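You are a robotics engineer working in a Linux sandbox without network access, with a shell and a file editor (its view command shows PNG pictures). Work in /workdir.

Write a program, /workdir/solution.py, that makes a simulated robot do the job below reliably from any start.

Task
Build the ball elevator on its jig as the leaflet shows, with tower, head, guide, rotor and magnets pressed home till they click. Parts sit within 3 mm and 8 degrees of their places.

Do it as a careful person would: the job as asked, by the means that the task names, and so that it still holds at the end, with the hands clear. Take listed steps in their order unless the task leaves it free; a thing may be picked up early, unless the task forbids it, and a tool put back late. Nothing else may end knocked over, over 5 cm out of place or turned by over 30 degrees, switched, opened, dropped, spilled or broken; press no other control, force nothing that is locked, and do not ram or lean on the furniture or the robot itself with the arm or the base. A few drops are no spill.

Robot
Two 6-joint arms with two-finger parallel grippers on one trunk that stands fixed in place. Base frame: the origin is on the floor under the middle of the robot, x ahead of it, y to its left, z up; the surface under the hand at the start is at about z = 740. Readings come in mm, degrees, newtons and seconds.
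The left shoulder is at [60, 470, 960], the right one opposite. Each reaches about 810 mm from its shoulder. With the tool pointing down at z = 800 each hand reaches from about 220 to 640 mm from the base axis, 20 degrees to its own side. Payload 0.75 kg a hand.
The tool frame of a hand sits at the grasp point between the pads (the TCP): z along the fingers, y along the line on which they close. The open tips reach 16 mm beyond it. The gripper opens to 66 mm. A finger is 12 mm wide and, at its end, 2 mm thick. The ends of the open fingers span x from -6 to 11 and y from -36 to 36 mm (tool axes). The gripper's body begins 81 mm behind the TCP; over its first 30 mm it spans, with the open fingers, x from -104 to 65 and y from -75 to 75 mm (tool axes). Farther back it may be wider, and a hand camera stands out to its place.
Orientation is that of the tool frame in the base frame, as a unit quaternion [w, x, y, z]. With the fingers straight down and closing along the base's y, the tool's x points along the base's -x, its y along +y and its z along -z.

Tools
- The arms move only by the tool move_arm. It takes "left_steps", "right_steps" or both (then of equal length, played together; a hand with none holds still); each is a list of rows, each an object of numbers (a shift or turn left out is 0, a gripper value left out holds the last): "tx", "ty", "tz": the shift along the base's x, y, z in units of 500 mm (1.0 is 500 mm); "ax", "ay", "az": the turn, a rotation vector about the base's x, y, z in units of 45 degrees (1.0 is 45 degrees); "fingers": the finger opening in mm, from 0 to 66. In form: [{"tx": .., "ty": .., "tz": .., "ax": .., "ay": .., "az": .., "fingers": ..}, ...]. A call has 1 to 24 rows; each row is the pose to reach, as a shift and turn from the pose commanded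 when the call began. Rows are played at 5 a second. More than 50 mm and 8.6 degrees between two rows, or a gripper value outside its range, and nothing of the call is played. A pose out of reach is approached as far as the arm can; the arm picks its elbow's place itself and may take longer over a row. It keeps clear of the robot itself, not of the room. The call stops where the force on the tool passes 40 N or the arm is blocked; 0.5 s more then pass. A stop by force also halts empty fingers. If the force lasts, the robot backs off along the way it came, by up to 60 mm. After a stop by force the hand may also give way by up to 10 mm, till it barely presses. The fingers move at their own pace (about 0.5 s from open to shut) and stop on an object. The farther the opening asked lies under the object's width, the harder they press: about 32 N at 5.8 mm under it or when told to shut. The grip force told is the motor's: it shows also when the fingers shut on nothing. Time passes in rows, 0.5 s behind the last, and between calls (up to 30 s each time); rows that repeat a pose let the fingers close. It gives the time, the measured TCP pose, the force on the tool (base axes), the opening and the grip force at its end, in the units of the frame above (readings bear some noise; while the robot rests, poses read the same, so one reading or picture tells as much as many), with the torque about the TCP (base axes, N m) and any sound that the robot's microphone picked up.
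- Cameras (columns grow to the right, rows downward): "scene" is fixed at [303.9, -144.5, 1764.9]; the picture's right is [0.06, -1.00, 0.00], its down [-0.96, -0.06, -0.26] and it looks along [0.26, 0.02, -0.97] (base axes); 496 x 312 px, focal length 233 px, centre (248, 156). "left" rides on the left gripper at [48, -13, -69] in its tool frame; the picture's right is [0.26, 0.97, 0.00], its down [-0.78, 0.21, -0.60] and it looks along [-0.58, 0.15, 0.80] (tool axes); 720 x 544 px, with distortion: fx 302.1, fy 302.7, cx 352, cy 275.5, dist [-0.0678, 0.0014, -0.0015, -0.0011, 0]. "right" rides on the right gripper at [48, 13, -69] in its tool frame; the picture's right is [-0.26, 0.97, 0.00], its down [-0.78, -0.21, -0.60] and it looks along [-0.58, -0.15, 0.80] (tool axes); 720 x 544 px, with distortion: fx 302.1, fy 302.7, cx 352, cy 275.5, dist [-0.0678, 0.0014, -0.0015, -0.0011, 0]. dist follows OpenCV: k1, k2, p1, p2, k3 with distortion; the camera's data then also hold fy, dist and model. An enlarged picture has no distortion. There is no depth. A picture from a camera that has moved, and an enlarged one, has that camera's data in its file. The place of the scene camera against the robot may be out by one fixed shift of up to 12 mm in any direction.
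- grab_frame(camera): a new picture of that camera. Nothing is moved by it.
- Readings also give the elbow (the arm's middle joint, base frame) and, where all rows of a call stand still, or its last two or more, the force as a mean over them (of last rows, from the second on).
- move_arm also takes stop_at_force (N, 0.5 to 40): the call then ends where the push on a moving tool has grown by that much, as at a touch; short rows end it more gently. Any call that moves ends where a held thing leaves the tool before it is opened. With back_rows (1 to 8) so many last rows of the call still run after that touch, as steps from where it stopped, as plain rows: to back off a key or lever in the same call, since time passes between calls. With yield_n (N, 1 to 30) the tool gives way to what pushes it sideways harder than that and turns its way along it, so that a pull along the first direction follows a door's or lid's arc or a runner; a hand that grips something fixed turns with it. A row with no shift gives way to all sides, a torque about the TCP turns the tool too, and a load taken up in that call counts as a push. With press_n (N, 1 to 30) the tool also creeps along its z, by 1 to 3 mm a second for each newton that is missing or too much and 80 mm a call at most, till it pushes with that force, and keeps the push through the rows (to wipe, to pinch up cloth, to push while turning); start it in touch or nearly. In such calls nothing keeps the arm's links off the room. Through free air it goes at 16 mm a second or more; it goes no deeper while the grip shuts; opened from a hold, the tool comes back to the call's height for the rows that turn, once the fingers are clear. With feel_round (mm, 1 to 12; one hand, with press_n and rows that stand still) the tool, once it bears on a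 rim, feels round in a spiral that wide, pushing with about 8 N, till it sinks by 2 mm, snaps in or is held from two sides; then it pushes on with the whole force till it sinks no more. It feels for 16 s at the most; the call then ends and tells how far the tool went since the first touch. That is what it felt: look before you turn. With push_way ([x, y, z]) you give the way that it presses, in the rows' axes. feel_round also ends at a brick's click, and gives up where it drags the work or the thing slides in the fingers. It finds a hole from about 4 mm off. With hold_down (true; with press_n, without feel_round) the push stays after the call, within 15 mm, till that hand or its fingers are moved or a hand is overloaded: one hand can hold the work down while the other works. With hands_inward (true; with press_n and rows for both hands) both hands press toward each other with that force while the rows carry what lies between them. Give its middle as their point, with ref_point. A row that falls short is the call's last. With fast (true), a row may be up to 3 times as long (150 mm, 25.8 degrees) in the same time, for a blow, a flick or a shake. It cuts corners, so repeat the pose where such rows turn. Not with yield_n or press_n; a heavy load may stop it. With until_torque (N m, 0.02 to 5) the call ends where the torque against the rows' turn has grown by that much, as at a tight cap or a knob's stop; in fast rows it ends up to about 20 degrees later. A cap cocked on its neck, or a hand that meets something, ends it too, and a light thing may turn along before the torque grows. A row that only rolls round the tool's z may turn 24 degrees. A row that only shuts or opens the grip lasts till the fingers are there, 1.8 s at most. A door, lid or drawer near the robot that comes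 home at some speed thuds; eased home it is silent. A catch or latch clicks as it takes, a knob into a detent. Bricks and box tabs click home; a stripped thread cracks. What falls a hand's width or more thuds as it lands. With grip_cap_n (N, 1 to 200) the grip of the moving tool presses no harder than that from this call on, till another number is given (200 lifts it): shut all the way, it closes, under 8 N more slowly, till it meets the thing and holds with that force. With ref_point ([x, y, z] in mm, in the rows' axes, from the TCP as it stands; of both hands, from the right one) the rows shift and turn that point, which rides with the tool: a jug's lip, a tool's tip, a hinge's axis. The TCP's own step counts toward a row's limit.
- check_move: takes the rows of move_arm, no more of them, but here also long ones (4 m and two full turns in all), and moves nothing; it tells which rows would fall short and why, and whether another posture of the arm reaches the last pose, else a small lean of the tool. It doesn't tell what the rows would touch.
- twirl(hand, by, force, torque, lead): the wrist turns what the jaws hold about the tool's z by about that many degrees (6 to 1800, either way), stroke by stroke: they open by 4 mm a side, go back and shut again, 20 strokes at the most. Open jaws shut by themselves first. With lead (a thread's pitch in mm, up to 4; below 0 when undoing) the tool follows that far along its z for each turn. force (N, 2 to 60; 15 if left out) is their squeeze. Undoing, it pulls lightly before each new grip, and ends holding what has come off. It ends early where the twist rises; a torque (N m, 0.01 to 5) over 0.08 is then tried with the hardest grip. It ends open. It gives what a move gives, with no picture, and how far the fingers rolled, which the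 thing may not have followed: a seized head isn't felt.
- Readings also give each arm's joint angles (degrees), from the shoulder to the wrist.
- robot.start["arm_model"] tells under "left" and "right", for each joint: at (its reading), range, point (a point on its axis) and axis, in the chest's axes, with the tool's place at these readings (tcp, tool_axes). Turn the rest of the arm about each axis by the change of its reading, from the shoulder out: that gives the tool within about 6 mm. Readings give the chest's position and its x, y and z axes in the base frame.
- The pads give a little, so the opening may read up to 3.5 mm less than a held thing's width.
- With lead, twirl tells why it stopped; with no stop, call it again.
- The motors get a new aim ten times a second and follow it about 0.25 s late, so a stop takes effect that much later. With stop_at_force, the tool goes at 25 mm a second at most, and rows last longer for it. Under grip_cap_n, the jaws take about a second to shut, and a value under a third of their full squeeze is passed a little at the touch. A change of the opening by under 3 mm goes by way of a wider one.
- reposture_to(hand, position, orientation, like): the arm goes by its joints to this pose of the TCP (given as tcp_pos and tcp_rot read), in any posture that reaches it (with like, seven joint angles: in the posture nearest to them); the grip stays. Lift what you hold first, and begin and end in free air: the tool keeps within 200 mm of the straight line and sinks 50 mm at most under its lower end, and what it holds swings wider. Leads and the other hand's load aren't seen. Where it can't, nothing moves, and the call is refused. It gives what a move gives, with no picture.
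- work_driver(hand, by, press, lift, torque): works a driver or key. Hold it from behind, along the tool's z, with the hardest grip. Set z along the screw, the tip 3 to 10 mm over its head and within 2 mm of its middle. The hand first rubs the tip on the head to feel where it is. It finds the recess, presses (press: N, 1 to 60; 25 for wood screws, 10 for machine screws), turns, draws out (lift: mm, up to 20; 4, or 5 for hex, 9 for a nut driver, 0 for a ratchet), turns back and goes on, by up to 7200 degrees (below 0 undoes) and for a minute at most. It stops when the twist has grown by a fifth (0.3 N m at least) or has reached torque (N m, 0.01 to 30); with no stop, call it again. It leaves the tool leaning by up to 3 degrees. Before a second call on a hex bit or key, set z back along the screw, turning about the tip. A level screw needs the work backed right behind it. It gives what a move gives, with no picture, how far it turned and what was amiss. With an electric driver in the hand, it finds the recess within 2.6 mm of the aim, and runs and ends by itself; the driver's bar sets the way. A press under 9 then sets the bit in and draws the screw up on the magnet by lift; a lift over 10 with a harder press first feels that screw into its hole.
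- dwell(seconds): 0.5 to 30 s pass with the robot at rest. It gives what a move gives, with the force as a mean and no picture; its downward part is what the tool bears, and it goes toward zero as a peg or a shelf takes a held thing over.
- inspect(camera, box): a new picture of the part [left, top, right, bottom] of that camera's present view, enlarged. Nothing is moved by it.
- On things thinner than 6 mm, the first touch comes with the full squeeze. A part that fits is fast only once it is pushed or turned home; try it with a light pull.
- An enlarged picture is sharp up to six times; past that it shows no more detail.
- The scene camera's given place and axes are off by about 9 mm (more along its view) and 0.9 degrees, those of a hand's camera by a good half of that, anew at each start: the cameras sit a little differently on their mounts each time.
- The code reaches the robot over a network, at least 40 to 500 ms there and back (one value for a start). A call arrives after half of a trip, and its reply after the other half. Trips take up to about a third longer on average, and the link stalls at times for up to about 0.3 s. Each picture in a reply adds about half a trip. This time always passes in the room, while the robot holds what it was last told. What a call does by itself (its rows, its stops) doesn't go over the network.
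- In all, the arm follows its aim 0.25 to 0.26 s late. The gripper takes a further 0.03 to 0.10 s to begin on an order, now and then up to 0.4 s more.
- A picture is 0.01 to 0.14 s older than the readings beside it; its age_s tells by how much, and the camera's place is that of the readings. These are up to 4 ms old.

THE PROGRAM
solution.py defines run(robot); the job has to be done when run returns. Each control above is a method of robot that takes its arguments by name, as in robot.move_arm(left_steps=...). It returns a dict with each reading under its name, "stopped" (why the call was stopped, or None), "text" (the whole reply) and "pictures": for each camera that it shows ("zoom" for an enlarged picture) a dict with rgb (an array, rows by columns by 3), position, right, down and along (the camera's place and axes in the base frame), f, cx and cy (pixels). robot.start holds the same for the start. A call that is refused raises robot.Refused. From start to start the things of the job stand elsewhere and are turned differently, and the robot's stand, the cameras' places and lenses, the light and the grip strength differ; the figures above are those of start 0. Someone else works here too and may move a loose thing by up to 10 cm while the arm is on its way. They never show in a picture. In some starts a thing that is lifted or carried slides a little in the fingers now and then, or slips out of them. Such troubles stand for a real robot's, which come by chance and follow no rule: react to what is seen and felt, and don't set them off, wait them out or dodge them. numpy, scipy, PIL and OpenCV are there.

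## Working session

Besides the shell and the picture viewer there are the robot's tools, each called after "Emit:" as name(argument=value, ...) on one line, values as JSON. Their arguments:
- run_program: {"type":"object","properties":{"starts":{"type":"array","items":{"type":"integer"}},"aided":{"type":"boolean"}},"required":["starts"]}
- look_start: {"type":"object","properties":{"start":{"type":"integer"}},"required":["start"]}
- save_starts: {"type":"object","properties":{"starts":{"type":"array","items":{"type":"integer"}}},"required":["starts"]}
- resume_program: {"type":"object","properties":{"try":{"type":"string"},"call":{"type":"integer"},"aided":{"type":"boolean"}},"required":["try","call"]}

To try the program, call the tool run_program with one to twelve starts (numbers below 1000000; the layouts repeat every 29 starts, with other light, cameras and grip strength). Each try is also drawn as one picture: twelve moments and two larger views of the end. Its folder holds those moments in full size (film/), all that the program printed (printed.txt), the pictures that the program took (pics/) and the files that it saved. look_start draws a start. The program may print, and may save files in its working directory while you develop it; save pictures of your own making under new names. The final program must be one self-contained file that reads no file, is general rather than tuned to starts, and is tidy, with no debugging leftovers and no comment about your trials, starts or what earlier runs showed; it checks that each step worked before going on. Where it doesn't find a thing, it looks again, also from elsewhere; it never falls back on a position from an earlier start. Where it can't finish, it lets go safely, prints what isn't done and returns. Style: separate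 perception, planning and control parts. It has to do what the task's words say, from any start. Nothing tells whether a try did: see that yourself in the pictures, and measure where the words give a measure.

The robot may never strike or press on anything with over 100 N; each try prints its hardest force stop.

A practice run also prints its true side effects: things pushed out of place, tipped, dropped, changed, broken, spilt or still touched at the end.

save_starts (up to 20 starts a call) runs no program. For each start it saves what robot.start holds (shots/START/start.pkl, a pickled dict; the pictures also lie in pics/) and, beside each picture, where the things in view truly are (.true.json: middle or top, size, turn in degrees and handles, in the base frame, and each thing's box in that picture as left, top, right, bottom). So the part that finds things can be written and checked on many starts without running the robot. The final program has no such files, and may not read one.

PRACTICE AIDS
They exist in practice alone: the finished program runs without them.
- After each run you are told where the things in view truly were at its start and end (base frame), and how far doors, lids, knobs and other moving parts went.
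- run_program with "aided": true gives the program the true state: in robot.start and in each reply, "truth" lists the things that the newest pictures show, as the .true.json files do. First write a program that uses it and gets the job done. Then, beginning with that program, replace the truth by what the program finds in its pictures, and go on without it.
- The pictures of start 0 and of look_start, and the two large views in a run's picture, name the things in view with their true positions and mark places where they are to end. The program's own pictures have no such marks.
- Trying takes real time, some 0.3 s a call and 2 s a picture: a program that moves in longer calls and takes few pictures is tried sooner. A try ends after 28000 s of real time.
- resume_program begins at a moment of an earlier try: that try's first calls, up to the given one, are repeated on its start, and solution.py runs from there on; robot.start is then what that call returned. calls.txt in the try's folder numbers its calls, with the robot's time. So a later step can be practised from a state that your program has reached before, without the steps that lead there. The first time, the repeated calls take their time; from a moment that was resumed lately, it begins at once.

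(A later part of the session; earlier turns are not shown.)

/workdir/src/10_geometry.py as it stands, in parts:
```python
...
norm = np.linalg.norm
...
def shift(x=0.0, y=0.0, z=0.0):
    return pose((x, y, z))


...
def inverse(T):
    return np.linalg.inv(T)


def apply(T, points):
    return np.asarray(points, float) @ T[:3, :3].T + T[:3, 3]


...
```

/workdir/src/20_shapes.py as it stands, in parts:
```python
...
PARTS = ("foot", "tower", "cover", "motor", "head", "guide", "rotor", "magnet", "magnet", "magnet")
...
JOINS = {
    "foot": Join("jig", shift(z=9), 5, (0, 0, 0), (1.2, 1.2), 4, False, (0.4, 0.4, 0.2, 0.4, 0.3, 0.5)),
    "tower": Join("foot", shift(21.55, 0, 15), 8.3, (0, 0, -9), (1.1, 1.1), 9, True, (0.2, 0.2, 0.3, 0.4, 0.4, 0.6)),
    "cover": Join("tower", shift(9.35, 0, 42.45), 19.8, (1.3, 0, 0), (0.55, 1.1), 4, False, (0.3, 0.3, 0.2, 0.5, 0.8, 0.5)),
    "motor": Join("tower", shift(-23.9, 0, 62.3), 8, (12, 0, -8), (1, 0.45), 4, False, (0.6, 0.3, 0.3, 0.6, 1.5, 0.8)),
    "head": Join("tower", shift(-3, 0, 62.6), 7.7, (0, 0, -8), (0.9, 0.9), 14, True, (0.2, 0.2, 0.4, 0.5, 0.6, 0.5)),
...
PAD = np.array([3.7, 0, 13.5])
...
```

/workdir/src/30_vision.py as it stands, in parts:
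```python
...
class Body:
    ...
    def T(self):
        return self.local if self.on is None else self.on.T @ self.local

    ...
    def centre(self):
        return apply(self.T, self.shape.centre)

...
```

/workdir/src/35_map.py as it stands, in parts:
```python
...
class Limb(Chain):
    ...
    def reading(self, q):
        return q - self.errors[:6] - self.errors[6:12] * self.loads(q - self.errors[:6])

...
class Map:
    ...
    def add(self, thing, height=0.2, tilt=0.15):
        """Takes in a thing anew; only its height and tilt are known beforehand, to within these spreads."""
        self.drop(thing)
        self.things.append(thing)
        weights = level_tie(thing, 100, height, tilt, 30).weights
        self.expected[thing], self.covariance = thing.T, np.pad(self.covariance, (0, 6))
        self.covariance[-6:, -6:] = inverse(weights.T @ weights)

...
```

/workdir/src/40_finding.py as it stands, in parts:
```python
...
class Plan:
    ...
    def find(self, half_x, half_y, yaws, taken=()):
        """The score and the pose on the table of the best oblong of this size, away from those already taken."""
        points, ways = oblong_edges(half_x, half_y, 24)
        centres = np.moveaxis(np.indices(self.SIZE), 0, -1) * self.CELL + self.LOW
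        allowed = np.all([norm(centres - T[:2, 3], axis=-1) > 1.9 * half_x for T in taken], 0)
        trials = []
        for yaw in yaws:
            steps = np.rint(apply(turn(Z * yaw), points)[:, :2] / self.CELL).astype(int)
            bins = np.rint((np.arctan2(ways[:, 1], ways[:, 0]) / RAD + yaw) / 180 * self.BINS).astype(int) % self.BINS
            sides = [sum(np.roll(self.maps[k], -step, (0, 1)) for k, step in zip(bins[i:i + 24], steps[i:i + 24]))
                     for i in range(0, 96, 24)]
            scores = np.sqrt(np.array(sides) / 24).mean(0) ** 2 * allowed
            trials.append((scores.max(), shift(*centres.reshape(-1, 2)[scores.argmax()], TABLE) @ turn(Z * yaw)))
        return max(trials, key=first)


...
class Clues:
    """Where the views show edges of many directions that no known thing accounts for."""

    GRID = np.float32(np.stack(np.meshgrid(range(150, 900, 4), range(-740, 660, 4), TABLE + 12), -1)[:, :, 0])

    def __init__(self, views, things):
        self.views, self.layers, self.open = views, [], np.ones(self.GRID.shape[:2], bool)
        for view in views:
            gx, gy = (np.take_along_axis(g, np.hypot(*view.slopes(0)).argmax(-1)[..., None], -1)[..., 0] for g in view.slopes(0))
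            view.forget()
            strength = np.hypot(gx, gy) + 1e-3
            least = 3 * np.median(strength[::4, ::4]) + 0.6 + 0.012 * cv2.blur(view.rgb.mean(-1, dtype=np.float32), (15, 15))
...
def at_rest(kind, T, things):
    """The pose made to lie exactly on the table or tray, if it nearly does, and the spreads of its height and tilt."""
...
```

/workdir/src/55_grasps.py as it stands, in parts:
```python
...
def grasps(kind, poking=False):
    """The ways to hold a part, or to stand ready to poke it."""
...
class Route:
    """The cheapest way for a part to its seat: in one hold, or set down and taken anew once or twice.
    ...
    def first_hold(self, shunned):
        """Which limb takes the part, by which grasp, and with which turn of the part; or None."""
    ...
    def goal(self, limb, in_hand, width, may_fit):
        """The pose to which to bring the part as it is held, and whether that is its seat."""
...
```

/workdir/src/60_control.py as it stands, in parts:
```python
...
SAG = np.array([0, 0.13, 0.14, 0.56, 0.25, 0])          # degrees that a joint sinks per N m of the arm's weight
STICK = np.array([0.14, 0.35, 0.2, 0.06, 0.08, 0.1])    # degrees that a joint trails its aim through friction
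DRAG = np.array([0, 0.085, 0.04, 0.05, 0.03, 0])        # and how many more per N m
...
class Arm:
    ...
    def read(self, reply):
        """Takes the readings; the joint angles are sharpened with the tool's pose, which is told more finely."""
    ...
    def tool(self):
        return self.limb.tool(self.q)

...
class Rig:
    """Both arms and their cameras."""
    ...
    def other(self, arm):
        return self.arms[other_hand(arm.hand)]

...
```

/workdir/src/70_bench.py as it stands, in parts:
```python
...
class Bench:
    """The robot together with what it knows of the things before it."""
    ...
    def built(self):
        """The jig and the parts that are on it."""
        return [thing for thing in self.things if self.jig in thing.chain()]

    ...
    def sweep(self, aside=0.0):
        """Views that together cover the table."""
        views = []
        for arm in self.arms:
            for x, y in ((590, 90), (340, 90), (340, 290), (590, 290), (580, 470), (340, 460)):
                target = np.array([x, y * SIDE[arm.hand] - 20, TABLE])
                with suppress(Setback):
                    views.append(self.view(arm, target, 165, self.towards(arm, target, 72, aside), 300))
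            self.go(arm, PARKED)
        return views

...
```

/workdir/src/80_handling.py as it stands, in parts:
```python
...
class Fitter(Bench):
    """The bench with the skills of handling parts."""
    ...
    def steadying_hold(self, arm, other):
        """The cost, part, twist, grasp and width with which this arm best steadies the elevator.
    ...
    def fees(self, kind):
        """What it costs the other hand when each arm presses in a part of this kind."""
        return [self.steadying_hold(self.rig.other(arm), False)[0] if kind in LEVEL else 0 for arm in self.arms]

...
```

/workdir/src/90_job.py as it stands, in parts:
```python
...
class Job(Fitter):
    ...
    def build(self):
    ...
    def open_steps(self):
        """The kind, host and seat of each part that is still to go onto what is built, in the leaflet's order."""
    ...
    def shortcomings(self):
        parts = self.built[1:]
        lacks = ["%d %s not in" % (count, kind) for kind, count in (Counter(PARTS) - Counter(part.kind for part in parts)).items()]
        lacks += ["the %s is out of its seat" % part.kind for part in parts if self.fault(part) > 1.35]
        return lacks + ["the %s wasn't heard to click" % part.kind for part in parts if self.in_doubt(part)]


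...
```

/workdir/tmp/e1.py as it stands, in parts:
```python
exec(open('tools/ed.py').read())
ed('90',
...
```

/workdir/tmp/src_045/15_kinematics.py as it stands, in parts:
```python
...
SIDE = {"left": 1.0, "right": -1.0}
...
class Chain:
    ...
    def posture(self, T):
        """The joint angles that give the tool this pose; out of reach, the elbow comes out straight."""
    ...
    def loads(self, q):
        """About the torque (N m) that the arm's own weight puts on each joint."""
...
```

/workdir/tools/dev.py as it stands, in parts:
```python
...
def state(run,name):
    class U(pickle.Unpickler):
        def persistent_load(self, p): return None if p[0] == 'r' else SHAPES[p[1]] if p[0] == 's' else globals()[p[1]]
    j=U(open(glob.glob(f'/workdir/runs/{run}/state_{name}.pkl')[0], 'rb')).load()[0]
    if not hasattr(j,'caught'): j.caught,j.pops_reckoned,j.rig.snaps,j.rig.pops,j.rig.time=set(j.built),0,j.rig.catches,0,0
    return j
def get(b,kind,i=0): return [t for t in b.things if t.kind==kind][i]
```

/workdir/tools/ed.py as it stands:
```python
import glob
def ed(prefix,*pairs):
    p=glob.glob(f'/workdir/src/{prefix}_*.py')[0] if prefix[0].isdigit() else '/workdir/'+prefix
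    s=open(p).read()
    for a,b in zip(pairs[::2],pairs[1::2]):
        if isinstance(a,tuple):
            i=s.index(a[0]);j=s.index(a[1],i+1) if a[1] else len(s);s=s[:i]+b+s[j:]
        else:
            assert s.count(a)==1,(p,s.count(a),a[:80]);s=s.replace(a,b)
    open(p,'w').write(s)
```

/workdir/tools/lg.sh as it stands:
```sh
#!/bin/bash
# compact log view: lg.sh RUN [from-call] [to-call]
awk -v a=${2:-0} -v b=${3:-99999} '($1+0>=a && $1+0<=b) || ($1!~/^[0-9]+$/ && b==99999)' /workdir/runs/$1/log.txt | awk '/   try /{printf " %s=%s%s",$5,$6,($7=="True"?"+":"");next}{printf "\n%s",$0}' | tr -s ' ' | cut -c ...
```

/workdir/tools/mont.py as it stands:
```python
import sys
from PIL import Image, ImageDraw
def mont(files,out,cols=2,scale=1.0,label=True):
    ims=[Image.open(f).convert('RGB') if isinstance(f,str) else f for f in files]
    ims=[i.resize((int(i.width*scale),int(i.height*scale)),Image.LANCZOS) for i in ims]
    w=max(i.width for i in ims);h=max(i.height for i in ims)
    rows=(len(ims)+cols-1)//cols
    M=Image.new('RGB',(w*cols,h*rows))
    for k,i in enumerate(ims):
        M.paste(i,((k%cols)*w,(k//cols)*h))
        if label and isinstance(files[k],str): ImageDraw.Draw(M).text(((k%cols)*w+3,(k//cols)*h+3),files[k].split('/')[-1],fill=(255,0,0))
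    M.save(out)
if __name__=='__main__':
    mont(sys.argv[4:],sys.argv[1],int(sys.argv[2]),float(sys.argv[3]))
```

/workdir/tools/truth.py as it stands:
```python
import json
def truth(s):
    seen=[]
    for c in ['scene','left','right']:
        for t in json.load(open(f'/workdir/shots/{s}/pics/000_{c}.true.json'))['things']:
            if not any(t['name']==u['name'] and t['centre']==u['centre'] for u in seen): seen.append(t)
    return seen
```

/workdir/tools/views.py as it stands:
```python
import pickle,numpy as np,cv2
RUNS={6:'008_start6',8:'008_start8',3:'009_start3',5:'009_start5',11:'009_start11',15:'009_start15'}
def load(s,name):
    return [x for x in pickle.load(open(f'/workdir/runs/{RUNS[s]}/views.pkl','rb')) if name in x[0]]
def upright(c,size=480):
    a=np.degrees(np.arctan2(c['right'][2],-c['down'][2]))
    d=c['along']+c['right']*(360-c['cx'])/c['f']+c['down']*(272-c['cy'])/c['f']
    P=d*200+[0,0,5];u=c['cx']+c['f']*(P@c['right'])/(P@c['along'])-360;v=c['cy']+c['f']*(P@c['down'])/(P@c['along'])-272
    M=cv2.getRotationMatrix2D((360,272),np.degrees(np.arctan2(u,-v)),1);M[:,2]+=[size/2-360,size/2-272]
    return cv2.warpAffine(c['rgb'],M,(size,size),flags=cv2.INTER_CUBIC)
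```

```bash
cd /workdir; export OMP_NUM_THREADS=1; python3 - <<'EOF'
exec(open('tools/ed.py').read())
ed('40','''        allowed = np.all([norm(centres - T[:2, 3], axis=-1) > 1.9 * half_x for T in taken], 0)
''','''        allowed = np.all([np.abs(centres[..., 1]) + half_y < 1000] + [norm(centres - T[:2, 3], axis=-1) > 1.9 * half_x for T in taken], 0)
''','range(-740, 660, 4)','range(-840, 760, 4)')
ed('70','''        views = []
        for arm in self.arms:
            for x, y in''','''        views, middle = [], next((thing.centre[1] for thing in self.things if thing.kind == "table"), -20)
        for arm in self.arms:
            for x, y in''','y * SIDE[arm.hand] - 20','y * SIDE[arm.hand] + middle')
EOF
W=190 tools/lg.sh 045_start10 925 975 | tail -40; grep -n "^96[3-8]" runs/045_start10/calls.txt | cut -c1-260
```

```text
 q=96/95
 928 1592 133 line up 0.86 [ 0.4 -0.5 0.4] mo0=28 q=91/93
 934 1597 135 line up 0.88 [-0.4 -1. 0.4] [ 0.3 0. -0.4 -0.2 0.3 0.1] ma2=83 ma0=63 ma1=91
 934 1597 135 STEADY tower 1.37 [-0.87 0. -0.5 ] [ 0. 0. 36.]
 938 1605 136 line up 0.87 [-0.1 0.2 -0.1] t=-.0,1.2,1.1
 942 1610 137 line up 0.88 [-0.2 0.4 -0.1] t=-.4,.2,-.3
 946 1618 137 gripped tower 41.20 42 [ 0.5 -0.13 0.21 0.01 -0.06 0.31] q=93/93
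 950 1620 138 line up 0.89 [ 0.3 -0.7 0.5] t=.8,.7,-1.0 t=-.1,-1.1,.0 t=-.5,.0,-.5 e=.3,-1.1,.5 e=.1,-.4,-.7 e=-.7,1.1,-3.4 q=36/68
 957 1631 139 hold magnet 8.40 [ 3.3 -0.7 -4.8 -0.7 -16.5 -0.1]
 959 1631 140 line up 0.89 [ 0.7 -0.6 -0.3] 
 959 1631 140 FED magnet [ -1.3 -0.3 7.6 1.4 -13.3 0.5] 5 0 q=44/86
 961 1636 141 hold magnet 8.40 [ -5.1 0.7 2.3 0.5 -22.5 -0. ]
 963 1636 142 line up 0.89 [ 0.7 -0.5 -1.9] mo0=32
 964 1641 142 >> left joints allow a turn about the tool's z of: [190.0, -150.0]
 964 1641 142 >> stops so far: 1, the hardest at 40 N
 964 1641 142 >> stopped in row 7 (left hand): the force on the tool passed its limit at 40 N (the readings are from after the stop); the commanded pose is now the measured one
 967 1646 142 SETBACK stopped in row 7 (left hand): the force on the tool passed its limit at 40 N (the readings are from after the stop); the commanded pose is now the measured one
 967 1646 142 SAVED 967 jig=0.94/0.67 jig=0.96/0.64 jig=0.93/0.57

963:963 1638.2 s inspect
964:964 1641.1 s move_arm
965:965 1642.9 s move_arm
966:966 1644.2 s move_arm
967:967 1646.4 s move_arm
968:968 1647.5 s move_arm
```

```bash
cd /workdir; export OMP_NUM_THREADS=1; cat tmp/mg.py; cat > tmp/t.py <<'EOF'
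exec(open('tools/dev.py').read())
import re
def log(*a): pass
for d in sorted(glob.glob('runs/045_start*')):
    ns=sorted(int(re.findall(r'\d+',os.path.basename(f))[0]) for f in glob.glob(d+'/state_*'))
    for n in ns[1:]:
        j=state(d[5:],n)
        if any(t.kind=='rotor' for t in j.built): break
    else: continue
    mags=[t for t in j.things if t.kind=='magnet' and t not in j.built]
    for (kind,host,seat),m in zip(j.open_steps(),mags):
        r=Route(j.limbs,m,j.lying,host,seat,j.fees(kind))
        h=r.first_hold(0*j.shunned['magnet'][:,:1])
        side,idx=np.unravel_index(r.at_seat.argmin(),r.at_seat.shape)
        direct=h is not None and np.isfinite(r.at_seat[h[0],h[1]])
        if direct: side,idx=h[:2]
        arm=j.arms[side];ih=inverse(r.holds.tools[idx])
        g,fin=r.goal(arm.limb,ih,10,True)
        q=arm.limb.posture(g@shift(z=16)@r.holds.tools[idx]);old=arm.reading
        arm.reading=arm.limb.reading(q);arm.opening=9
        c,p,tw,gr,w=j.steadying_hold(j.rig.other(arm),True)
        arm.reading=old
        print(d[9:],direct,arm.hand,'%.1f'%r.at_seat[side,idx],(g@r.holds.tools[idx])[:3,2],r.holds.tools[idx][:3,2],'z%.0f'%g[2,3],p.kind,'%.1f'%c,gr[:3,2],apply(gr,PAD),w)
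EOF
timeout 550 python3 tmp/t.py
```

```text
exec(open('/workdir/tools/dev.py').read())
import re
KIND=sys.argv[1]
g=np.array([(x,0,z) for z in np.linspace(0,1,40) for x in np.linspace(0,1,30)])
def fp(op):
    z=15.26-g[:,2]*20;s=(15.26-z)/45.26;x=(-1.23-16.35*s)*(1-g[:,0])+(8.66+9.15*s)*g[:,0]
    p=np.vstack([np.c_[x,op/2+4.59*s,z],np.c_[x,op/2+1.69+19.9*s,z]]);return np.vstack([p,p*(1,-1,1)])
for r in sorted(glob.glob('/workdir/runs/04[25]_*')):
    r=r.split('/')[-1];L=open(f'/workdir/runs/{r}/log.txt').read().split('\n')
    if not any('FED '+KIND in l for l in L): continue
    K=[k for k in kept(r)['kept'] if k['tag']=='line'];snd='';last='';new=True
    for l in L:
        w=l.split()
        if 'PICK' in l: snd='';last='';new=True
        if 'try >>' in l: snd+=w[-1]+' '
        if re.search(r'try \d+N',l): last=w[-2]+w[-1]
        if 'FED '+KIND in l:
            d=[float(x) for x in re.findall(r'-?\d+\.\d*',l)[:6]]
            ks=[k for k in K if k['call']<=int(w[0])];k=[x for x in ks if x['call']==ks[-1]['call']][0];B=kbodies(k);m=B[-1];ro=[b for b in B if b.kind==JOINS[KIND].host][0]
            tool=k['screens'][0][0];ih=inverse(m.T)@tool;P=apply(ih,fp({'magnet':10,'guide':13.3}[KIND]))
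            if d[2]<4 and (new or snd):
                if KIND=='magnet': cl=P[norm(P[:,:2],axis=1)<7.85,2].min()-6.65
                else: cl=ro.shape.distance(apply(JOINS[KIND].seat,P)).min()
                print(r[2:].replace('_start',':'),w[0],'low' if m.T[2,3]<800 else 'up ','h%.1f tilt %.1f'%(d[2],np.hypot(d[3],d[4])),'clear %.1f now %.1f'%(cl,ro.distance(apply(m.T,P)).min()),'pad',apply(ih,PAD).round(1),'app',ih[:3,2].round(1),last,snd);new=False
            snd=''
start10 True left 2.7 [ 0.   -0.88 -0.47] [-0.5   0.   -0.87] z779 head 1.2 [-0.34  0.   -0.94] [-3.   4.  51.5] 40.15
start10 True left 2.5 [ 0.09 -0.95 -0.3 ] [ 0.34  0.   -0.94] z850 head 1.2 [-0.34  0.   -0.94] [-3.   4.  51.5] 40.15
start10 True left 2.5 [-0.   -0.99 -0.14] [-0.17  0.   -0.98] z850 head 1.2 [-0.34  0.   -0.94] [-3.   4.  51.5] 40.15
start11 True left 2.9 [ 0.08 -0.8  -0.6 ] [-0.64  0.   -0.77] z779 head 1.3 [-0.5   0.   -0.87] [-3.   4.  51.5] 40.15
start11 True left 2.7 [ 0.18 -0.94 -0.27] [-0.34  0.   -0.94] z849 head 1.3 [-0.5   0.   -0.87] [-3.   4.  51.5] 40.15
start11 True left 3.4 [ 0.27 -0.2  -0.94] [ 0.98  0.   -0.17] z849 head 1.3 [-0.5   0.   -0.87] [-3.   4.  51.5] 40.15
start13 False right 2.7 [ 0.21  0.89 -0.4 ] [-0.5   0.   -0.87] z779 head 1.3 [-0.5   0.   -0.87] [-3.   4.  51.5] 40.15
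start13 True right 2.7 [ 0.25  0.94 -0.21] [ 0.34  0.   -0.94] z849 head 1.3 [-0.5   0.   -0.87] [-3.   4.  51.5] 40.15
start13 True right 2.9 [ 0.1   0.84 -0.53] [ 0.64  0.   -0.77] z850 head 1.3 [-0.5   0.   -0.87] [-3.   4.  51.5] 40.15
start14 True left 2.8 [ 0.64 -0.61 -0.47] [-0.5   0.   -0.87] z779 head 1.1 [ 0.  0. -1.] [-3.   4.  51.5] 40.15
start14 True left 2.5 [ 0.68 -0.66 -0.31] [-0.34  0.   -0.94] z849 head 1.1 [ 0.  0. -1.] [-3.   4.  51.5] 40.15
start14 True left 2.5 [ 0.74 -0.6  -0.3 ] [ 0.34  0.   -0.94] z850 head 1.1 [ 0.  0. -1.] [-3.   4.  51.5] 40.15
start15 True left 2.9 [ 0.03 -0.81 -0.59] [-0.64  0.   -0.77] z778 head 1.3 [-0.5   0.   -0.87] [-3.   4.  51.5] 40.15
start15 True left 2.6 [-0.17 -0.98 -0.13] [-0.17  0.   -0.98] z849 head 1.3 [-0.5   0.   -0.87] [-3.   4.  51.5] 40.15
start15 True left 2.8 [-0.12 -0.98 -0.13] [-0.17  0.   -0.98] z849 head 1.3 [-0.5   0.   -0.87] [-3.   4.  51.5] 40.15
start17 True left 2.8 [-0.   -0.88 -0.47] [-0.5   0.   -0.87] z779 head 1.3 [-0.5   0.   -0.87] [-3.   4.  51.5] 40.15
start17 True left 2.7 [ 0.08 -0.95 -0.3 ] [-0.34  0.   -0.94] z849 head 1.3 [-0.5   0.   -0.87] [-3.   4.  51.5] 40.15
start17 True left 2.7 [-0.   -0.88 -0.47] [-0.5   0.   -0.87] z849 head 1.3 [-0.5   0.   -0.87] [-3.   4.  51.5] 40.15
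start3 True left 2.7 [-0.06 -0.88 -0.46] [-0.5   0.   -0.87] z779 head 1.2 [-0.34  0.   -0.94] [-3.   4.  51.5] 40.15
start3 True left 2.6 [-0.02 -0.99 -0.13] [-0.17  0.   -0.98] z849 head 1.2 [-0.34  0.   -0.94] [-3.   4.  51.5] 40.15
start3 True left 2.5 [-0.06 -0.99 -0.13] [-0.17  0.   -0.98] z850 head 1.2 [-0.34  0.   -0.94] [-3.   4.  51.5] 40.15
start6 False right 2.8 [ 0.04  0.91 -0.42] [-0.5   0.   -0.87] z778 head 1.2 [-0.34  0.   -0.94] [-3.   4.  51.5] 40.15
start6 False right 2.5 [ 0.27  0.93 -0.26] [ 0.34  0.   -0.94] z849 head 1.2 [-0.34  0.   -0.94] [-3.   4.  51.5] 40.15
start6 False right 2.5 [ 0.11  0.99 -0.08] [-0.17  0.   -0.98] z849 head 1.2 [-0.34  0.   -0.94] [-3.   4.  51.5] 40.15
start8 True left 2.8 [ 0.06 -0.78 -0.62] [-0.64  0.   -0.77] z779 head 1.2 [-0.34  0.   -0.94] [-3.   4.  51.5] 40.15
start8 True left 2.6 [ 0.07 -0.88 -0.47] [ 0.5   0.   -0.87] z849 head 1.2 [-0.34  0.   -0.94] [-3.   4.  51.5] 40.15
start8 True left 2.5 [ 0.04 -0.99 -0.14] [-0.17  0.   -0.98] z850 head 1.2 [-0.34  0.   -0.94] [-3.   4.  51.5] 40.15
start9 True left 2.7 [ 0.01 -0.88 -0.47] [-0.5   0.   -0.87] z779 head 1.2 [-0.34  0.   -0.94] [-3.   4.  51.5] 40.15
start9 True left 3.1 [ 0.01 -0.53 -0.85] [-0.87  0.   -0.5 ] z850 head 1.3 [-0.64  0.   -0.77] [-3.   4.  51.5] 40.15
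start9 True left 2.6 [ 0.01 -0.88 -0.47] [ 0.5   0.   -0.87] z850 head 1.2 [-0.34  0.   -0.94] [-3.   4.  51.5] 40.15
```

```bash
cd /workdir; sed -n 80,243p src/60_control.py; cat tools/debug.py; cat exp/main.py
```

```text
        miss = np.clip(self.q - goal, -3, 3)
        self.doubt += np.diag([0.03 ** 2 + min(0.01 * span, 0.4) ** 2, 0.005 ** 2 + min(0.002 * span, 0.03) ** 2])
        rates = np.stack([np.ones(6), -way], 1) * ((np.abs(way) > 0.9) | (np.abs(miss) > 0.3))[:, None]
        spread = np.einsum("jab,jb->ja", self.doubt, rates)
        gain = spread / ((spread * rates).sum(1) + JITTER ** 2)[:, None]
        self.doubt -= gain[:, :, None] * spread[:, None]
        self.aim, self.stick = self.aim + gain[:, 0] * miss, np.clip(self.stick + gain[:, 1] * miss, -STICK, 3 * STICK)

    def joint_step(self, tool, way):
        """How far each joint turns as the tool goes this way from a pose, and how firmly (-1 to 1) it has to lean for that."""
        step = self.limb.posture(pose(way) @ tool) - self.limb.posture(tool)
        return step, np.clip(step / 0.04, -1, 1)

    def bearing_aim(self, tool, way, force, point):
        """The aim for a pose that is met moving this way, with this push at this point (all in the base frame)."""
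        _, places, axes = self.limb.links(self.q)
        torques = np.cross(axes, point - places) @ force / 1000
        return self.moving_aim(self.limb.posture(tool), self.joint_step(tool, way)[1]) + torques / STIFFNESS


class Rig:
    """Both arms and their cameras."""

    def __init__(self, robot):
        self.robot, self.arms = robot, {hand: Arm(hand, robot.start) for hand in HANDS}
        self.snaps, self.pops = 0, 0   # how many catches have been heard to take, and to let go
        self.time = robot.start["t"]

    @property
    def sounds(self):
        return self.snaps + self.pops

    @property
    def catches(self):
        return self.snaps - self.pops

    def other(self, arm):
        return self.arms[other_hand(arm.hand)]

    def listen(self, reply):
        heard = str(reply.get("heard"))
        self.snaps, self.pops = self.snaps + heard.count("snap") + heard.count("click"), self.pops + heard.count("pop")
        self.time = reply.get("t", self.time)
        return reply

    def play(self, moves, fingers=None, **options):
        """Plays rows of joint aims for one arm or both; steps that are too long for a row are split."""
        moves = {arm: np.vstack([arm.aim, aims]) for arm, aims in moves.items()}
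        lengths = np.max([[max(np.divide(gap(a, b), (47, 8.2))) for a, b in itertools.pairwise(arm.chain.tool(aims))]
                          for arm, aims in moves.items()], 0)
        times = np.concatenate([k + np.arange(1, n + 1) / n for k, n in enumerate(lengths.astype(int) + 1)])
        for chunk in np.array_split(times, (len(times) + 23) // 24):
            rows = {arm: np.array([np.interp(chunk, np.arange(len(aims)), joint) for joint in aims.T]).T
                    for arm, aims in moves.items()}
            steps = {arm.hand + "_steps": self.steps(arm, rows[arm], fingers) for arm in moves}
            reply = self.listen(self.robot.move_arm(**steps, **options))
            stopped = reply["stopped"]
            for arm in self.arms.values():
                arm.read(reply)
            for arm in moves:
                arm.aim = arm.reading - 0.8 * SAG * arm.limb.loads(arm.reading) if stopped else rows[arm][-1]
                arm.doubt[:, 0, 0] += bool(stopped)
            if stopped:
                raise Setback(stopped)

    @staticmethod
    def steps(arm, rows, fingers):
        origin, steps = arm.chain.tool(arm.aim), []
        for T in arm.chain.tool(rows):
            numbers = np.r_[(T[:3, 3] - origin[:3, 3]) / 500, turn_of(T @ inverse(origin)) / 45].round(7).tolist()
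            steps.append(dict(zip(("tx", "ty", "tz", "ax", "ay", "az"), numbers)))
            if fingers is not None:
                steps[-1]["fingers"] = float(fingers)
        return steps

    def follow(self, arm, path, speed=190.0, fingers=None, free=True, **options):
        """Moves along a dense path of postures and leaves the joints at rest."""
        rows, ways = arm.rows_along(path, speed)
        self.play({arm: np.vstack([arm.moving_aim(rows, ways), arm.resting_aim(rows[-1])])}, fingers, **options)
        if free:
            arm.learn(path[-1], ways[-1], norm(path[-1] - path[0]))

    def run_up(self, arm, tool, way, afresh):
        """Draws back a little and comes to a pose moving this way, ready to go on.

        Each joint thus meets the pose from a known side, which makes its friction repeat. The wrist's roll comes last,
        since a turn that ends a move is played less exactly than the rest.
        """
        goal, (step, ways) = arm.limb.posture(tool), arm.joint_step(tool, way)
        sides = np.where(step < 0, -1, 1)
        rows = np.repeat([arm.moving_aim(goal - 1.2 * step - 0.1 * sides, -1.35 * sides), arm.moving_aim(goal, sides),
                          arm.moving_aim(goal, ways)], 2, axis=0)
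        rows[:-1, 5] -= 1.3 * sides[5]
        self.play({arm: rows}, **FINELY)
        arm.learn(goal, sides, 15 * afresh)

    def nudge(self, arm, by):
        """Shifts the aim a little without turning it."""
        tool = arm.chain.tool(arm.aim)
        by = arm.chain.tool(arm.aim + arm.joint_step(arm.tool, by)[0])[:3, 3] - tool[:3, 3]
        self.play({arm: [arm.chain.posture(pose(share * by) @ tool) for share in (0.4, 0.75, 1)]}, **FINELY)

    def ease(self, aims):
        """Takes the aims of one arm or both to new ones close by."""
        self.play({arm: [0.15 * arm.aim + 0.85 * aim, aim] for arm, aim in aims.items()}, **FINELY)

    def relax(self, arm):
        """Takes all strain out of the joints."""
        if np.abs(arm.aim - arm.resting_aim(arm.q)).max() > 0.15:
            self.ease({arm: arm.resting_aim(arm.q)})

    def slide(self, arm, tool, speed=60.0, free=True):
        """Takes the tool to a pose along a straight line."""
        path = straight(arm.limb, arm.tool, tool)
        if np.abs(np.diff(path, axis=0)).max() > 15 or arm.limb.room(path).min() < -8:
            raise Setback("the %s arm can't go straight there" % arm.hand)
        self.follow(arm, path, speed, free=free, **FINELY)

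    def haul(self, arm, tools):
        """Takes the tool through these poses against a steady drag, leaning into it as far as it lags."""
        lead, opening = np.zeros(6), arm.opening
        for tool in list(tools) + [tools[-1]] * 2:
            goal = arm.limb.posture(tool)
            self.play({arm: np.linspace(arm.aim, arm.moving_aim(goal, np.sign(goal - arm.q)) + lead, 4)[1:]})
            lead = np.clip(lead + 0.5 * (goal - arm.q), -4, 4)
            distance, angle = gap(arm.tool, tool)
            log("   try h", "%.0f/%.0f/%.0f/%.0fN" % (distance, angle, arm.opening, norm(arm.force)))
            if distance > 25 or angle > 12 or not -3 < arm.opening - opening < 7:
                break
        self.relax(arm)

    def settle(self, arm, tool, way, tolerances, frame, tries):
        """Runs up to a pose till a frame that rides on the tool is within these six tolerances, or something is in the way."""
        short = 0.0
        for count in range(tries):
            self.run_up(arm, tool, way, count == 0)
            miss = difference(tool @ frame, arm.tool @ frame)
            log("   try t", str(miss[:3].round(1).tolist()).replace(" ", "").replace("0.", ".")[1:-1])
            before, short = short, ((tool - arm.tool) @ frame)[:3, 3] @ way
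            if norm(miss / tolerances) < 1 + 0.1 * count or min(before, short) > 1.8 and short > 0.7 * before:
                break

    def grip(self, arm, opening, **options):
        self.play({arm: [arm.aim] * 2}, float(np.clip(opening, 0, WIDE_OPEN)), **options)

    def look(self, arm, target=None, radius=None):
        """A picture from the arm's camera: all that it sees, or enlarged round a ball."""
        lens, size = arm.lens, arm.picture_size
        middle, half = size / 2, size / 2
        if radius is not None:
            local = apply(inverse(arm.limb.camera(arm.reading)), target)
            flat = local[:2] / max(local[2], 1.0)
            shrink = 1 + lens["dist"][0] * min(flat @ flat, 3)
            zoom = np.clip(size[1] / 2 / (lens["f"] * radius * norm(local) / max(local[2], 1.0) ** 2), 1, 6)
            half = size / 2 / zoom
            middle = np.clip((lens["cx"], lens["cy"]) + lens["f"] * shrink * flat, half, size - half)
        box_ = np.rint(np.r_[middle - half, middle + half]).astype(int).tolist()
        picture = self.listen(self.robot.inspect(camera=arm.hand, box=box_))["pictures"]["zoom"]
        arm.reading = arm.chain.posture(camera_pose(picture) @ inverse(arm.limb.told_mount))
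        camera, other = Body(arm.limb.camera(arm.reading)), self.other(arm)
        screens = [Body(inverse(arm.limb.mount), finger_shape(round(arm.opening)), camera),
                   Body(other.tool, finger_shape(round(other.opening))), Body(other.tool, HAND_BODY)]
        return View(picture, camera, arm.limb, arm.reading, screens)


import pickle as _pickle, time as _time, traceback as _tb, signal as _signal, resource as _resource
LIMIT = [2700, 3300]   # robot seconds, real seconds
class Halt(BaseException): pass
def _halt(*a): raise Halt('watchdog')
_signal.signal(_signal.SIGVTALRM, _halt); _signal.setitimer(_signal.ITIMER_VIRTUAL, 90, 5); _resource.setrlimit(_resource.RLIMIT_CPU, (900, 900)); _W0 = _time.time()
np.set_printoptions(precision=2, suppress=True, linewidth=220)
_LOG, _KEPT, _MOVES, _T0 = [], [], [], _time.process_time()
_STATE = {'t': 0, 'calls': 0}
def log(*a):
    _LOG.append("%4d %5.0f %4.0f " % (_STATE['calls'], _STATE['t'], _time.process_time() - _T0) + " ".join("%.2f" % x if isinstance(x, (float, np.floating)) else str(x) for x in a))
def _put(k):
    with open('kept.stream', 'ab') as f: _pickle.dump(k, f)
def keep(tag, view, *bodies, **extra):
    sc = [(b.T, 'hand' if b.shape is HAND_BODY else float(b.shape.pieces[0][0, 1] + 0.4) * 2) for b in view.screens]
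    _put(dict(tag=tag, call=_STATE['calls'], jpg=cv2.imencode('.jpg', view.rgb, [1, 97, cv2.IMWRITE_JPEG_SAMPLING_FACTOR, cv2.IMWRITE_JPEG_SAMPLING_FACTOR_444])[1], f=view.f, middle=view.middle, camera=view.camera.T, hand=view.limb and view.limb.hand,
                      reading=view.reading, screens=sc, bodies=[(b.kind, b.T) for b in bodies], **extra))
def dump(**extra):
    open('log.txt', 'w').write("\n".join(_LOG) + "\n")
    _pickle.dump(dict(kept=_KEPT, **extra), open('kept.pkl', 'wb')); _pickle.dump(_MOVES, open('moves.pkl', 'wb'))
class Spy:
    def __init__(self, robot):
        self._r, self.start, self.Refused, self.truth = robot, robot.start, robot.Refused, []; self.seen = {}
    def __getattr__(self, name):
        def call(**k):
            if _STATE['t'] > LIMIT[0] or _time.time() - _W0 > LIMIT[1]: raise Halt('limit')
            _STATE['calls'] += 1; _signal.setitimer(_signal.ITIMER_VIRTUAL, 90, 5)
            r = getattr(self._r, name)(**k)
            _STATE['t'] = r.get('t', _STATE['t'])
            if name in ('move_arm', 'dwell'): _MOVES.append((_STATE['calls'], _STATE.get('tag'), k, {a: b for a, b in r.items() if a not in ('pictures', 'text', 'truth')}))
            if r.get('truth'): self.truth = r['truth']; self.seen.update({(t['name'], tuple(t['centre'])): t for t in self.truth})
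            for l in r['text'].split('\n'):
                if l.startswith('heard') or r['stopped'] and not l.startswith(('left_', 'right_', 't:', 'chest', 'truth')): log('   try >>', r['heard'].replace(' ', '').upper()) if l.startswith('heard') else log('   >>', l[:300])
            return r
        return call
def save(obj, name):
    names = {id(v): ('g', k) for k, v in globals().items() if isinstance(v, (type, Shape)) and not k.startswith('_') and getattr(v, '__module__', '') == Spy.__module__}
    names.update({id(v): ('s', k) for k, v in SHAPES.items()})
    class P(_pickle.Pickler):
        def persistent_id(self, o): return ('r', 0) if isinstance(o, Spy) else names.get(id(o))
    with open('state_%s.pkl' % name, 'wb') as f: P(f).dump((obj, dict(_STATE)))
    log('SAVED', name); open('log.txt', 'w').write('\n'.join(_LOG) + '\n')
def restore(path, robot):
    class U(_pickle.Unpickler):
        def persistent_load(self, p): return robot if p[0] == 'r' else SHAPES[p[1]] if p[0] == 's' else globals()[p[1]]
    obj, st = U(open('/workdir/runs/' + path, 'rb')).load(); _STATE.update(st)
    return obj
def run(robot):
    robot = Spy(robot)
    job = restore(RESUME, robot) if RESUME else Job(robot)
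    try: job.build()
    except BaseException: log(_tb.format_exc()[-900:])
    finally:
        print(job.shortcomings(), sum('SETBACK' in l for l in _LOG), 'setbacks; cpu', round(_time.process_time() - _T0), 'MB', _resource.getrusage(0).ru_maxrss // 1024, 'real', round(_time.time() - _W0)); dump()
```

```bash
cd /workdir; export OMP_NUM_THREADS=1; cat > tools/mock.py <<'EOF'
# smoke test of the job's logic with ideal arms and no vision:  mock.py RUN CALL [deaf]
exec(open('/workdir/tools/dev.py').read())
import traceback
_STATE={'calls':0}
def save(*a): pass
def log(*a):
    if not str(a[0]).startswith('   '): print(_STATE['calls'],*["%.2f"%x if isinstance(x,(float,np.floating)) else x for x in a],flush=True)
j=state(sys.argv[1],sys.argv[2]);deaf=len(sys.argv)>3
if not hasattr(j,'reckoned'): j.reckoned=(0,0)
j.shunned={kind: np.zeros((2, len(grasps(kind).costs))) for kind in PARTS}
class R: 
    class Refused(Exception): pass
j.rig.robot=R;done=set(j.built)
def play(self,moves,fingers=None,**o):
    _STATE['calls']+=1
    for arm,aims in moves.items():
        arm.aim=np.array(aims[-1]);r=arm.aim
        for _ in range(3): r=arm.aim+SAG*arm.limb.loads(r)
        lag=STICK+DRAG*np.abs(arm.limb.loads(r))
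        arm.reading=np.clip(arm.reading,r-lag,r+lag)
        if fingers is not None: arm.opening=fingers if fingers>0 else W.get(arm,0) if (arm.held or arm.clasped) else 0
        p=arm.held
        if p and p not in done and JOINS[p.kind].clicks:
            for k,h,s in j.open_steps():
                if k==p.kind and norm((arm.tool@arm.in_hand-h.T@s)[:3,3])<2: done.add(p);self.snaps+=not(deaf and k!='magnet')
Rig.play=play;W={}
_seize=Fitter.seize
def seize(self,arm,part,twist,grasp,width): W[arm]=max(0,width-1);return _seize(self,arm,part,twist,grasp,width)
Fitter.seize=seize
Fitter.line_up=lambda *a,**k:None;Fitter.check_hold=lambda *a:None;Fitter.glance=lambda s,a,p,T:T
Rig.look=lambda *a,**k:None;Bench.pinpoint=lambda s,t:setattr(t,'local',at_rest(t.kind,t.T,s.things)[0]) or True;Bench.locate_jig=lambda s:None
def fit_elevator(views,built,caught):
    for p in built[1:]: p.local=p.seat
    return {p:.9 for p in built}
def find_in_seat(*a): return None
try: j.build()
except Exception: traceback.print_exc()
print(j.shortcomings())
EOF
ls runs/045_start8/state_* runs/045_start4/state_* | tr '\n' ' '
```

```text
runs/045_start4/state_0.pkl runs/045_start4/state_238.pkl runs/045_start4/state_414.pkl runs/045_start4/state_425.pkl runs/045_start4/state_436.pkl runs/045_start4/state_446.pkl runs/045_start4/state_456.pkl runs/045_start4/state_466.pkl runs/045_start4/state_476.pkl runs/045_start4/state_486.pkl runs/045_start4/state_496.pkl runs/045_start4/state_506.pkl runs/045_start8/state_0.pkl runs/045_start8/state_1011.pkl runs/045_start8/state_1055.pkl runs/045_start8/state_1100.pkl runs/045_start8/state_1126.pkl runs/045_start8/state_1139.pkl runs/045_start8/state_1183.pkl runs/045_start8/state_1213.pkl runs/045_start8/state_168.pkl runs/045_start8/state_212.pkl runs/045_start8/state_259.pkl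 runs/045_start8/state_307.pkl runs/045_start8/state_329.pkl runs/045_start8/state_359.pkl runs/045_start8/state_406.pkl runs/045_start8/state_461.pkl runs/045_start8/state_512.pkl runs/045_start8/state_588.pkl runs/045_start8/state_608.pkl runs/045_start8/state_638.pkl runs/045_start8/state_707.pkl runs/045_start8/state_771.pkl runs/045_start8/state_866.pkl runs/045_start8/state_943.pkl runs/045_start8/state_955.pkl runs/045_start8/state_998.pkl 
```

```bash
cd /workdir; export OMP_NUM_THREADS=1; (timeout 280 python3 tools/mock.py 045_start8 588 deaf > tmp/m1.txt 2>&1 &) ; timeout 200 python3 tools/mock.py 045_start4 414 > tmp/m2.txt 2>&1; cut -c1-130 tmp/m1.txt | tail -50; echo; cut -c1-130 tmp/m2.txt | head -30
```

```text
7 audit 2 mot 90 z0.0 0.0/0 foo 90 z0.0 0.0/0 tow 90 z0.0 0.0/0 hea 90 z0.0 0.0/0 cov 90 z0.0 0.0/0
Traceback (most recent call last):
  File "/workdir/tools/mock.py", line 36, in <module>
    try: j.build()
         ~~~~~~~^^
  File "/workdir/src/90_job.py", line 24, in build
    self.advance()
    ~~~~~~~~~~~~^^
  File "/workdir/src/90_job.py", line 42, in advance
    self.recover()
    ~~~~~~~~~~~~^^
  File "/workdir/src/90_job.py", line 219, in recover
    self.search_near(part.centre)
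    ~~~~~~~~~~~~~~~~^^^^^^^^^^^^^
  File "/workdir/src/70_bench.py", line 193, in search_near
    self.follow_clues([self.view(arm, place, 165, self.towards(arm, place, 68, aside), 300) for aside in (0, 70, -70)])
    ~~~~~~~~~~~~~~~~~^^^^^^^^^^^^^^^^^^^^^^^^^^^^^^^^^^^^^^^^^^^^^^^^^^^^^^^^^^^^^^^^^^^^^^^^^^^^^^^^^^^^^^^^^^^^^^^^^^
  File "/workdir/src/70_bench.py", line 210, in follow_clues
    clues, puzzles = Clues(views, self.lying), []
                     ~~~~~^^^^^^^^^^^^^^^^^^^
  File "/workdir/src/40_finding.py", line 184, in __init__
    gx, gy = (np.take_along_axis(g, np.hypot(*view.slopes(0)).argmax(-1)[..., None], -1)[..., 0] for g in view.slopes(0))
                                                                                                          ^^^^^^^^^^^
AttributeError: 'NoneType' object has no attribute 'slopes'
['1 guide not in', '1 rotor not in', '3 magnet not in']

0 PICK tower right [-0.64  0.   -0.77] [0. 1. 0.] 42
13 SET DOWN [286.75 -52.05 754.52]
22 PICK foot right [ 0.    0.5  -0.87] [-1.  0.  0.] 13.20
35 SET DOWN [ 375. -225.  744.]
44 PICK foot right [ 0.17  0.   -0.98] [ 0. -1.  0.] 58.00
57 SET DOWN [ 375. -225.  744.]
66 PICK foot right [ 0.17  0.   -0.98] [0. 1. 0.] 58.00
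79 SET DOWN [ 375. -225.  744.]
88 PICK foot right [ 0.17  0.   -0.98] [ 0. -1.  0.] 58.00
101 SET DOWN [ 375. -225.  744.]
110 PICK foot right [ 0.17  0.   -0.98] [0. 1. 0.] 58.00
123 SET DOWN [ 375. -225.  744.]
132 PICK foot right [ 0.17  0.   -0.98] [ 0. -1.  0.] 58.00
145 SET DOWN [ 375. -225.  744.]
154 PICK foot right [ 0.17  0.   -0.98] [0. 1. 0.] 58.00
167 SET DOWN [ 375. -225.  744.]
176 PICK foot right [ 0.5   0.   -0.87] [ 0. -1.  0.] 58.00
189 SET DOWN [ 375. -225.  744.]
198 PICK foot right [ 0.5   0.   -0.87] [0. 1. 0.] 58.00
211 SET DOWN [ 375. -225.  744.]
220 PICK foot right [ 0.17  0.   -0.98] [ 0. -1.  0.] 58.00
233 SET DOWN [ 375. -225.  744.]
242 PICK foot right [ 0.17  0.   -0.98] [0. 1. 0.] 58.00
255 SET DOWN [ 375. -225.  744.]
264 PICK foot right [ 0.5   0.   -0.87] [ 0. -1.  0.] 58.00
277 SET DOWN [ 375. -225.  744.]
286 PICK foot right [ 0.5   0.   -0.87] [0. 1. 0.] 58.00
299 SET DOWN [ 375. -225.  744.]
308 PICK foot right [ 0.   -0.17 -0.98] [-1.  0.  0.] 13.20
321 SET DOWN [ 375. -225.  744.]
```

```bash
cd /workdir; export OMP_NUM_THREADS=1; (timeout 280 python3 tools/mock.py 045_start8 638 deaf > tmp/m1.txt 2>&1 &) ; cat src/57_site.py; sed -n 1,40p src/50_space.py
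```

```text
# ======================================================================================================
# Planning: where the jig has to stand for both arms to work on it
# ======================================================================================================

def blueprint(T):
    """The jig at this pose and the parts on it, in the order of building."""
    things = [Thing("jig", T)]
    for kind in PARTS:
        host = next(thing for thing in things if thing.kind == JOINS[kind].host)
        place = sum(thing.kind == kind for thing in things)
        things.append(Thing(kind, turn(Z * 120 * place) @ JOINS[kind].seat, host))
    return things


def clear_grasps(limb, part, others):
    """The tool poses in which a part can be put in among these other things, and their costs."""
    holds, space, found = grasps(part.kind), Space(others), []
    for twist in same_ways(part.kind)[:24:2] if part.kind == "magnet" else same_ways(part.kind):
        for tool, width, cost in zip(part.T @ twist @ holds.tools, holds.widths, holds.costs):
            if cost < ONLY_TO_CARRY and space.gaps(placed(hand_balls(limb, width + 6) * (1, 1, 1, 1.3), tool[None]), 5).min() > 1:
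                found.append((tool, cost / 2 + 0.5 * (1 + tool[2, 2]) + 0.5 * (1 + tool[:3, 2] @ part.T[:3, 2])))
    return [np.array(column) for column in zip(*found)]


def on_table(places):
    """Poses on the table for a stack of (x, y, yaw)."""
    return poses(np.insert(places[..., :2], 2, TABLE, axis=-1), spin(2, places[..., 2]))


def jig_gaps(places, points):
    """How far the jig, at each of these places, stays from the nearest of the points, seen from above."""
    local = (points[:, :2] - places[..., None, :2]) @ spin(2, places[..., 2])[..., :2, :2]
    return (norm(np.maximum(np.abs(local) - (67.5, 47.5), 0), axis=-1) - 7.5).min(-1)


class Site:
    """Judges places (x, y, yaw) of the jig by how well the arms reach all that has to be done on it."""

    def __init__(self, limbs):
        self.limbs, things = limbs, blueprint(pose(MIDDLE))
        self.steps = [clear_grasps(limbs[0], part, things[:count]) for count, part in enumerate(things) if count]
        self.steadying = clear_grasps(limbs[0], things[2], things[:2] + things[3:])

    def reach(self, places, tools, costs):
        """For each limb and place, the cost of the best of these tool poses."""
        stations = (on_table(places) @ pose(-MIDDLE))[:, None, None] @ np.stack([tools, tools @ shift(z=-STAND_OFF)], 1)
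        rooms = np.array([limb.room(limb.posture(stations)).min(-1) for limb in self.limbs])
        return np.where(rooms > 2, costs + 12 / (np.abs(rooms) + 1), np.inf).min(-1)

    def costs(self, places):
        steadying = self.reach(places, *self.steadying)[::-1]
        return sum((self.reach(places, *step) + (steadying if kind in LEVEL else 0)).min(0) for kind, step in zip(PARTS, self.steps))

    def way(self, jig, things):
        """The jig's poses on the way to the best place, and the loose parts in that way; none if it may stay."""
        here = np.r_[jig.T[:2, 3], turn_of(jig.T)[2]]
        table = next(thing for thing in things if thing.kind == "table")
        walls = np.vstack([apply(thing.T, oblong_edges(110, 110, 12)[0]) for thing in things if "tray" in thing.kind]
                          + [apply(table.T, [(-385, y, 0) for y in range(-300, 400, 20)])])
        parts = [thing for thing in things if thing.kind in PARTS]
        goals = np.array(list(itertools.product(range(280, 501, 20), range(-200, 141, 15), here[2] + np.arange(-140, 141, 10))))
        goals = goals[jig_gaps(goals, walls) > 6]
        prices = 3 + norm(goals[:, :2] - here[:2], axis=1) / 90 + np.abs(goals[:, 2] - here[2]) / 50
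        prices += np.concatenate([self.costs(batch) for batch in np.array_split(goals, 40)])
        best = self.costs(here[None])[0], [], []
        shares = np.linspace(0, 1, 21)[:, None]
        for index in np.argsort(prices)[:400]:
            for powers in ((1, 1, 1), (1, 1, 3), (3, 3, 1)):
                if prices[index] < best[0]:
                    path = here + (goals[index] - here) * shares ** powers
                    gaps = jig_gaps(path, walls)
                    blockers = [part for part in parts if self.blocks(jig_gaps(path, apply(part.T, part.shape.skin)))]
                    total = prices[index] + 3 * len(blockers) + 0.1 * max(powers) + 0.5 * max(0, min(gaps[0], 8) - gaps.min())
                    if total < best[0] and gaps.min() > min(gaps[0], 0) - 4:
                        best = total, on_table(path), blockers
        return best[1:]

    @staticmethod
    def blocks(gaps):
        return gaps[-1] < 14 or gaps.min() < min(8, gaps[0] - 1)


def jig_hold(limbs, path, space):
    """The limb and grasp that take the jig best along these poses, and how many of them they manage."""
    holds, options = grasps("jig"), []
    for (side, limb), index in itertools.product(enumerate(limbs), range(len(holds.costs))):
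        tools = path @ holds.tools[index]
        costs, postures = reach_costs(limb, tools, Z)
        good = np.isfinite(costs) & np.r_[True, np.abs(np.diff(postures[:, 0], axis=0)).max(1) < 40]
        if good[0]:
            balls = hand_balls(limb, holds.widths[index] + 14)
            good &= space.clearance(limb, postures[:, 0], balls, 5) > 4
            count = np.argmin(np.r_[good, False])
            if count > 2:
                options.append((costs[:count].max() + holds.costs[index] + 8 * (1 + tools[0, 2, 2]) - count / 4, side, index, count))
    if not options:
        raise Setback("the jig can't be reached")
    return min(options, key=first)[1:]

# ======================================================================================================
# Planning: free space, paths and places to look from
# ======================================================================================================

def blocks(*sizes, turns=(0,)):
    """Boxes (x0, x1, y0, y1, z0, z1), each repeated at these turns about z, as their poses and half sizes."""
    sizes = np.reshape(sizes, (-1, 3, 2))
    return [(turn(Z * angle) @ pose(size.mean(1)), np.ptp(size, axis=1) / 2) for size in sizes for angle in turns]


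TRAY_BULK = blocks((-110, 110, -110, 110, -20, 4)) + blocks((107, 110, -110, 110, 0, 10), turns=(0, 90, 180, 270))
BULK = {
    "jig": blocks((-75, 75, -55, 55, 0, 9)) + blocks((45, 75, -55, 55, 0, 14), (-75, 75, 29.5, 55, 0, 14), turns=(0, 180)),
    "foot": blocks((-34, 45, -29, 29, 0, 14), (-45, -34, -20, 20, 0, 14)),
    "tower": blocks((-14.5, 14.5, -21, 21, 0, 62.3), (-10, 10, -14, 14, -9.3, 0)),
    "cover": blocks((0, 2.7, -13, 13, 0, 34), (0, 9.4, -13, 13, 23.4, 34)),
    "motor": blocks((0, 13.5, -8, 8, -8, 8), (13.5, 33.4, -10, 10, -8, 8), (-10.3, 0, -2, 2, -2, 2)),
    "head": blocks((-11.5, 11.5, -21, 21, -8, 20), (-14, 12.5, -17, 17, 20, 38), (-21.5, 15, -16, 24, 38, 56.8)),
    "guide": blocks((-20, 10, -7.5, 5.9, 0, 13.2), (-27, -16, -14, 0, 0, 13.2), (-31, -22, -28, -12, 0, 13.2),
                    (-8, 8, -4, 4, -8, 0)),
    "rotor": blocks((0, 42, -5, 5, 0, 9.6), (40.5, 55.5, -7.5, 7.5, 0, 9.6), (0, 8, -5, 5, 0, 22.7), turns=(0, 120, 240)),
    "magnet": blocks((-5, 5, -5, 5, 0, 15)),
    "dark tray": TRAY_BULK + blocks((64, 77, 35.5, 73, 0, 19)),
    "white tray": TRAY_BULK + blocks((24, 86, 38, 90, 0, 13), *((x - 8, x + 8, y - 8, y + 8, 0, 9) for x, y in RINGS)),
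    "leaflet": [(shift(-29, 0, 132) @ turn(Y * 27) @ shift(15), np.array([20, 214, 152]))],
    "table": blocks((-600, 400, -700, -615, 0, 900), (390, 500, -700, 900, 0, 900), (-200, 400, 740, 1200, 0, 150)),
}
PLATFORM = (pose((0, 0, 700)), np.array([178, 640, 136]))
FAR = 40.0


def finger_points():
    """Points all over one finger's end."""
    tip, root = FINGER_END[[0, 7]], FINGER_END[[8, 15]]
    points = []
    for share in (0, 0.06, 0.13, 0.22, 0.33, 0.46, 0.62, 0.8, 1):
        low, high = tip + share * (root - tip)
        xs, ys = (np.linspace(low[k], high[k], int((high[k] - low[k]) / (4.5 + 6 * share)) + 2) for k in (0, 1))
        points += [(x, y, low[2], 0) for x in xs for y in ys if x in xs[[0, -1]] or y in ys[[0, -1]]]
```

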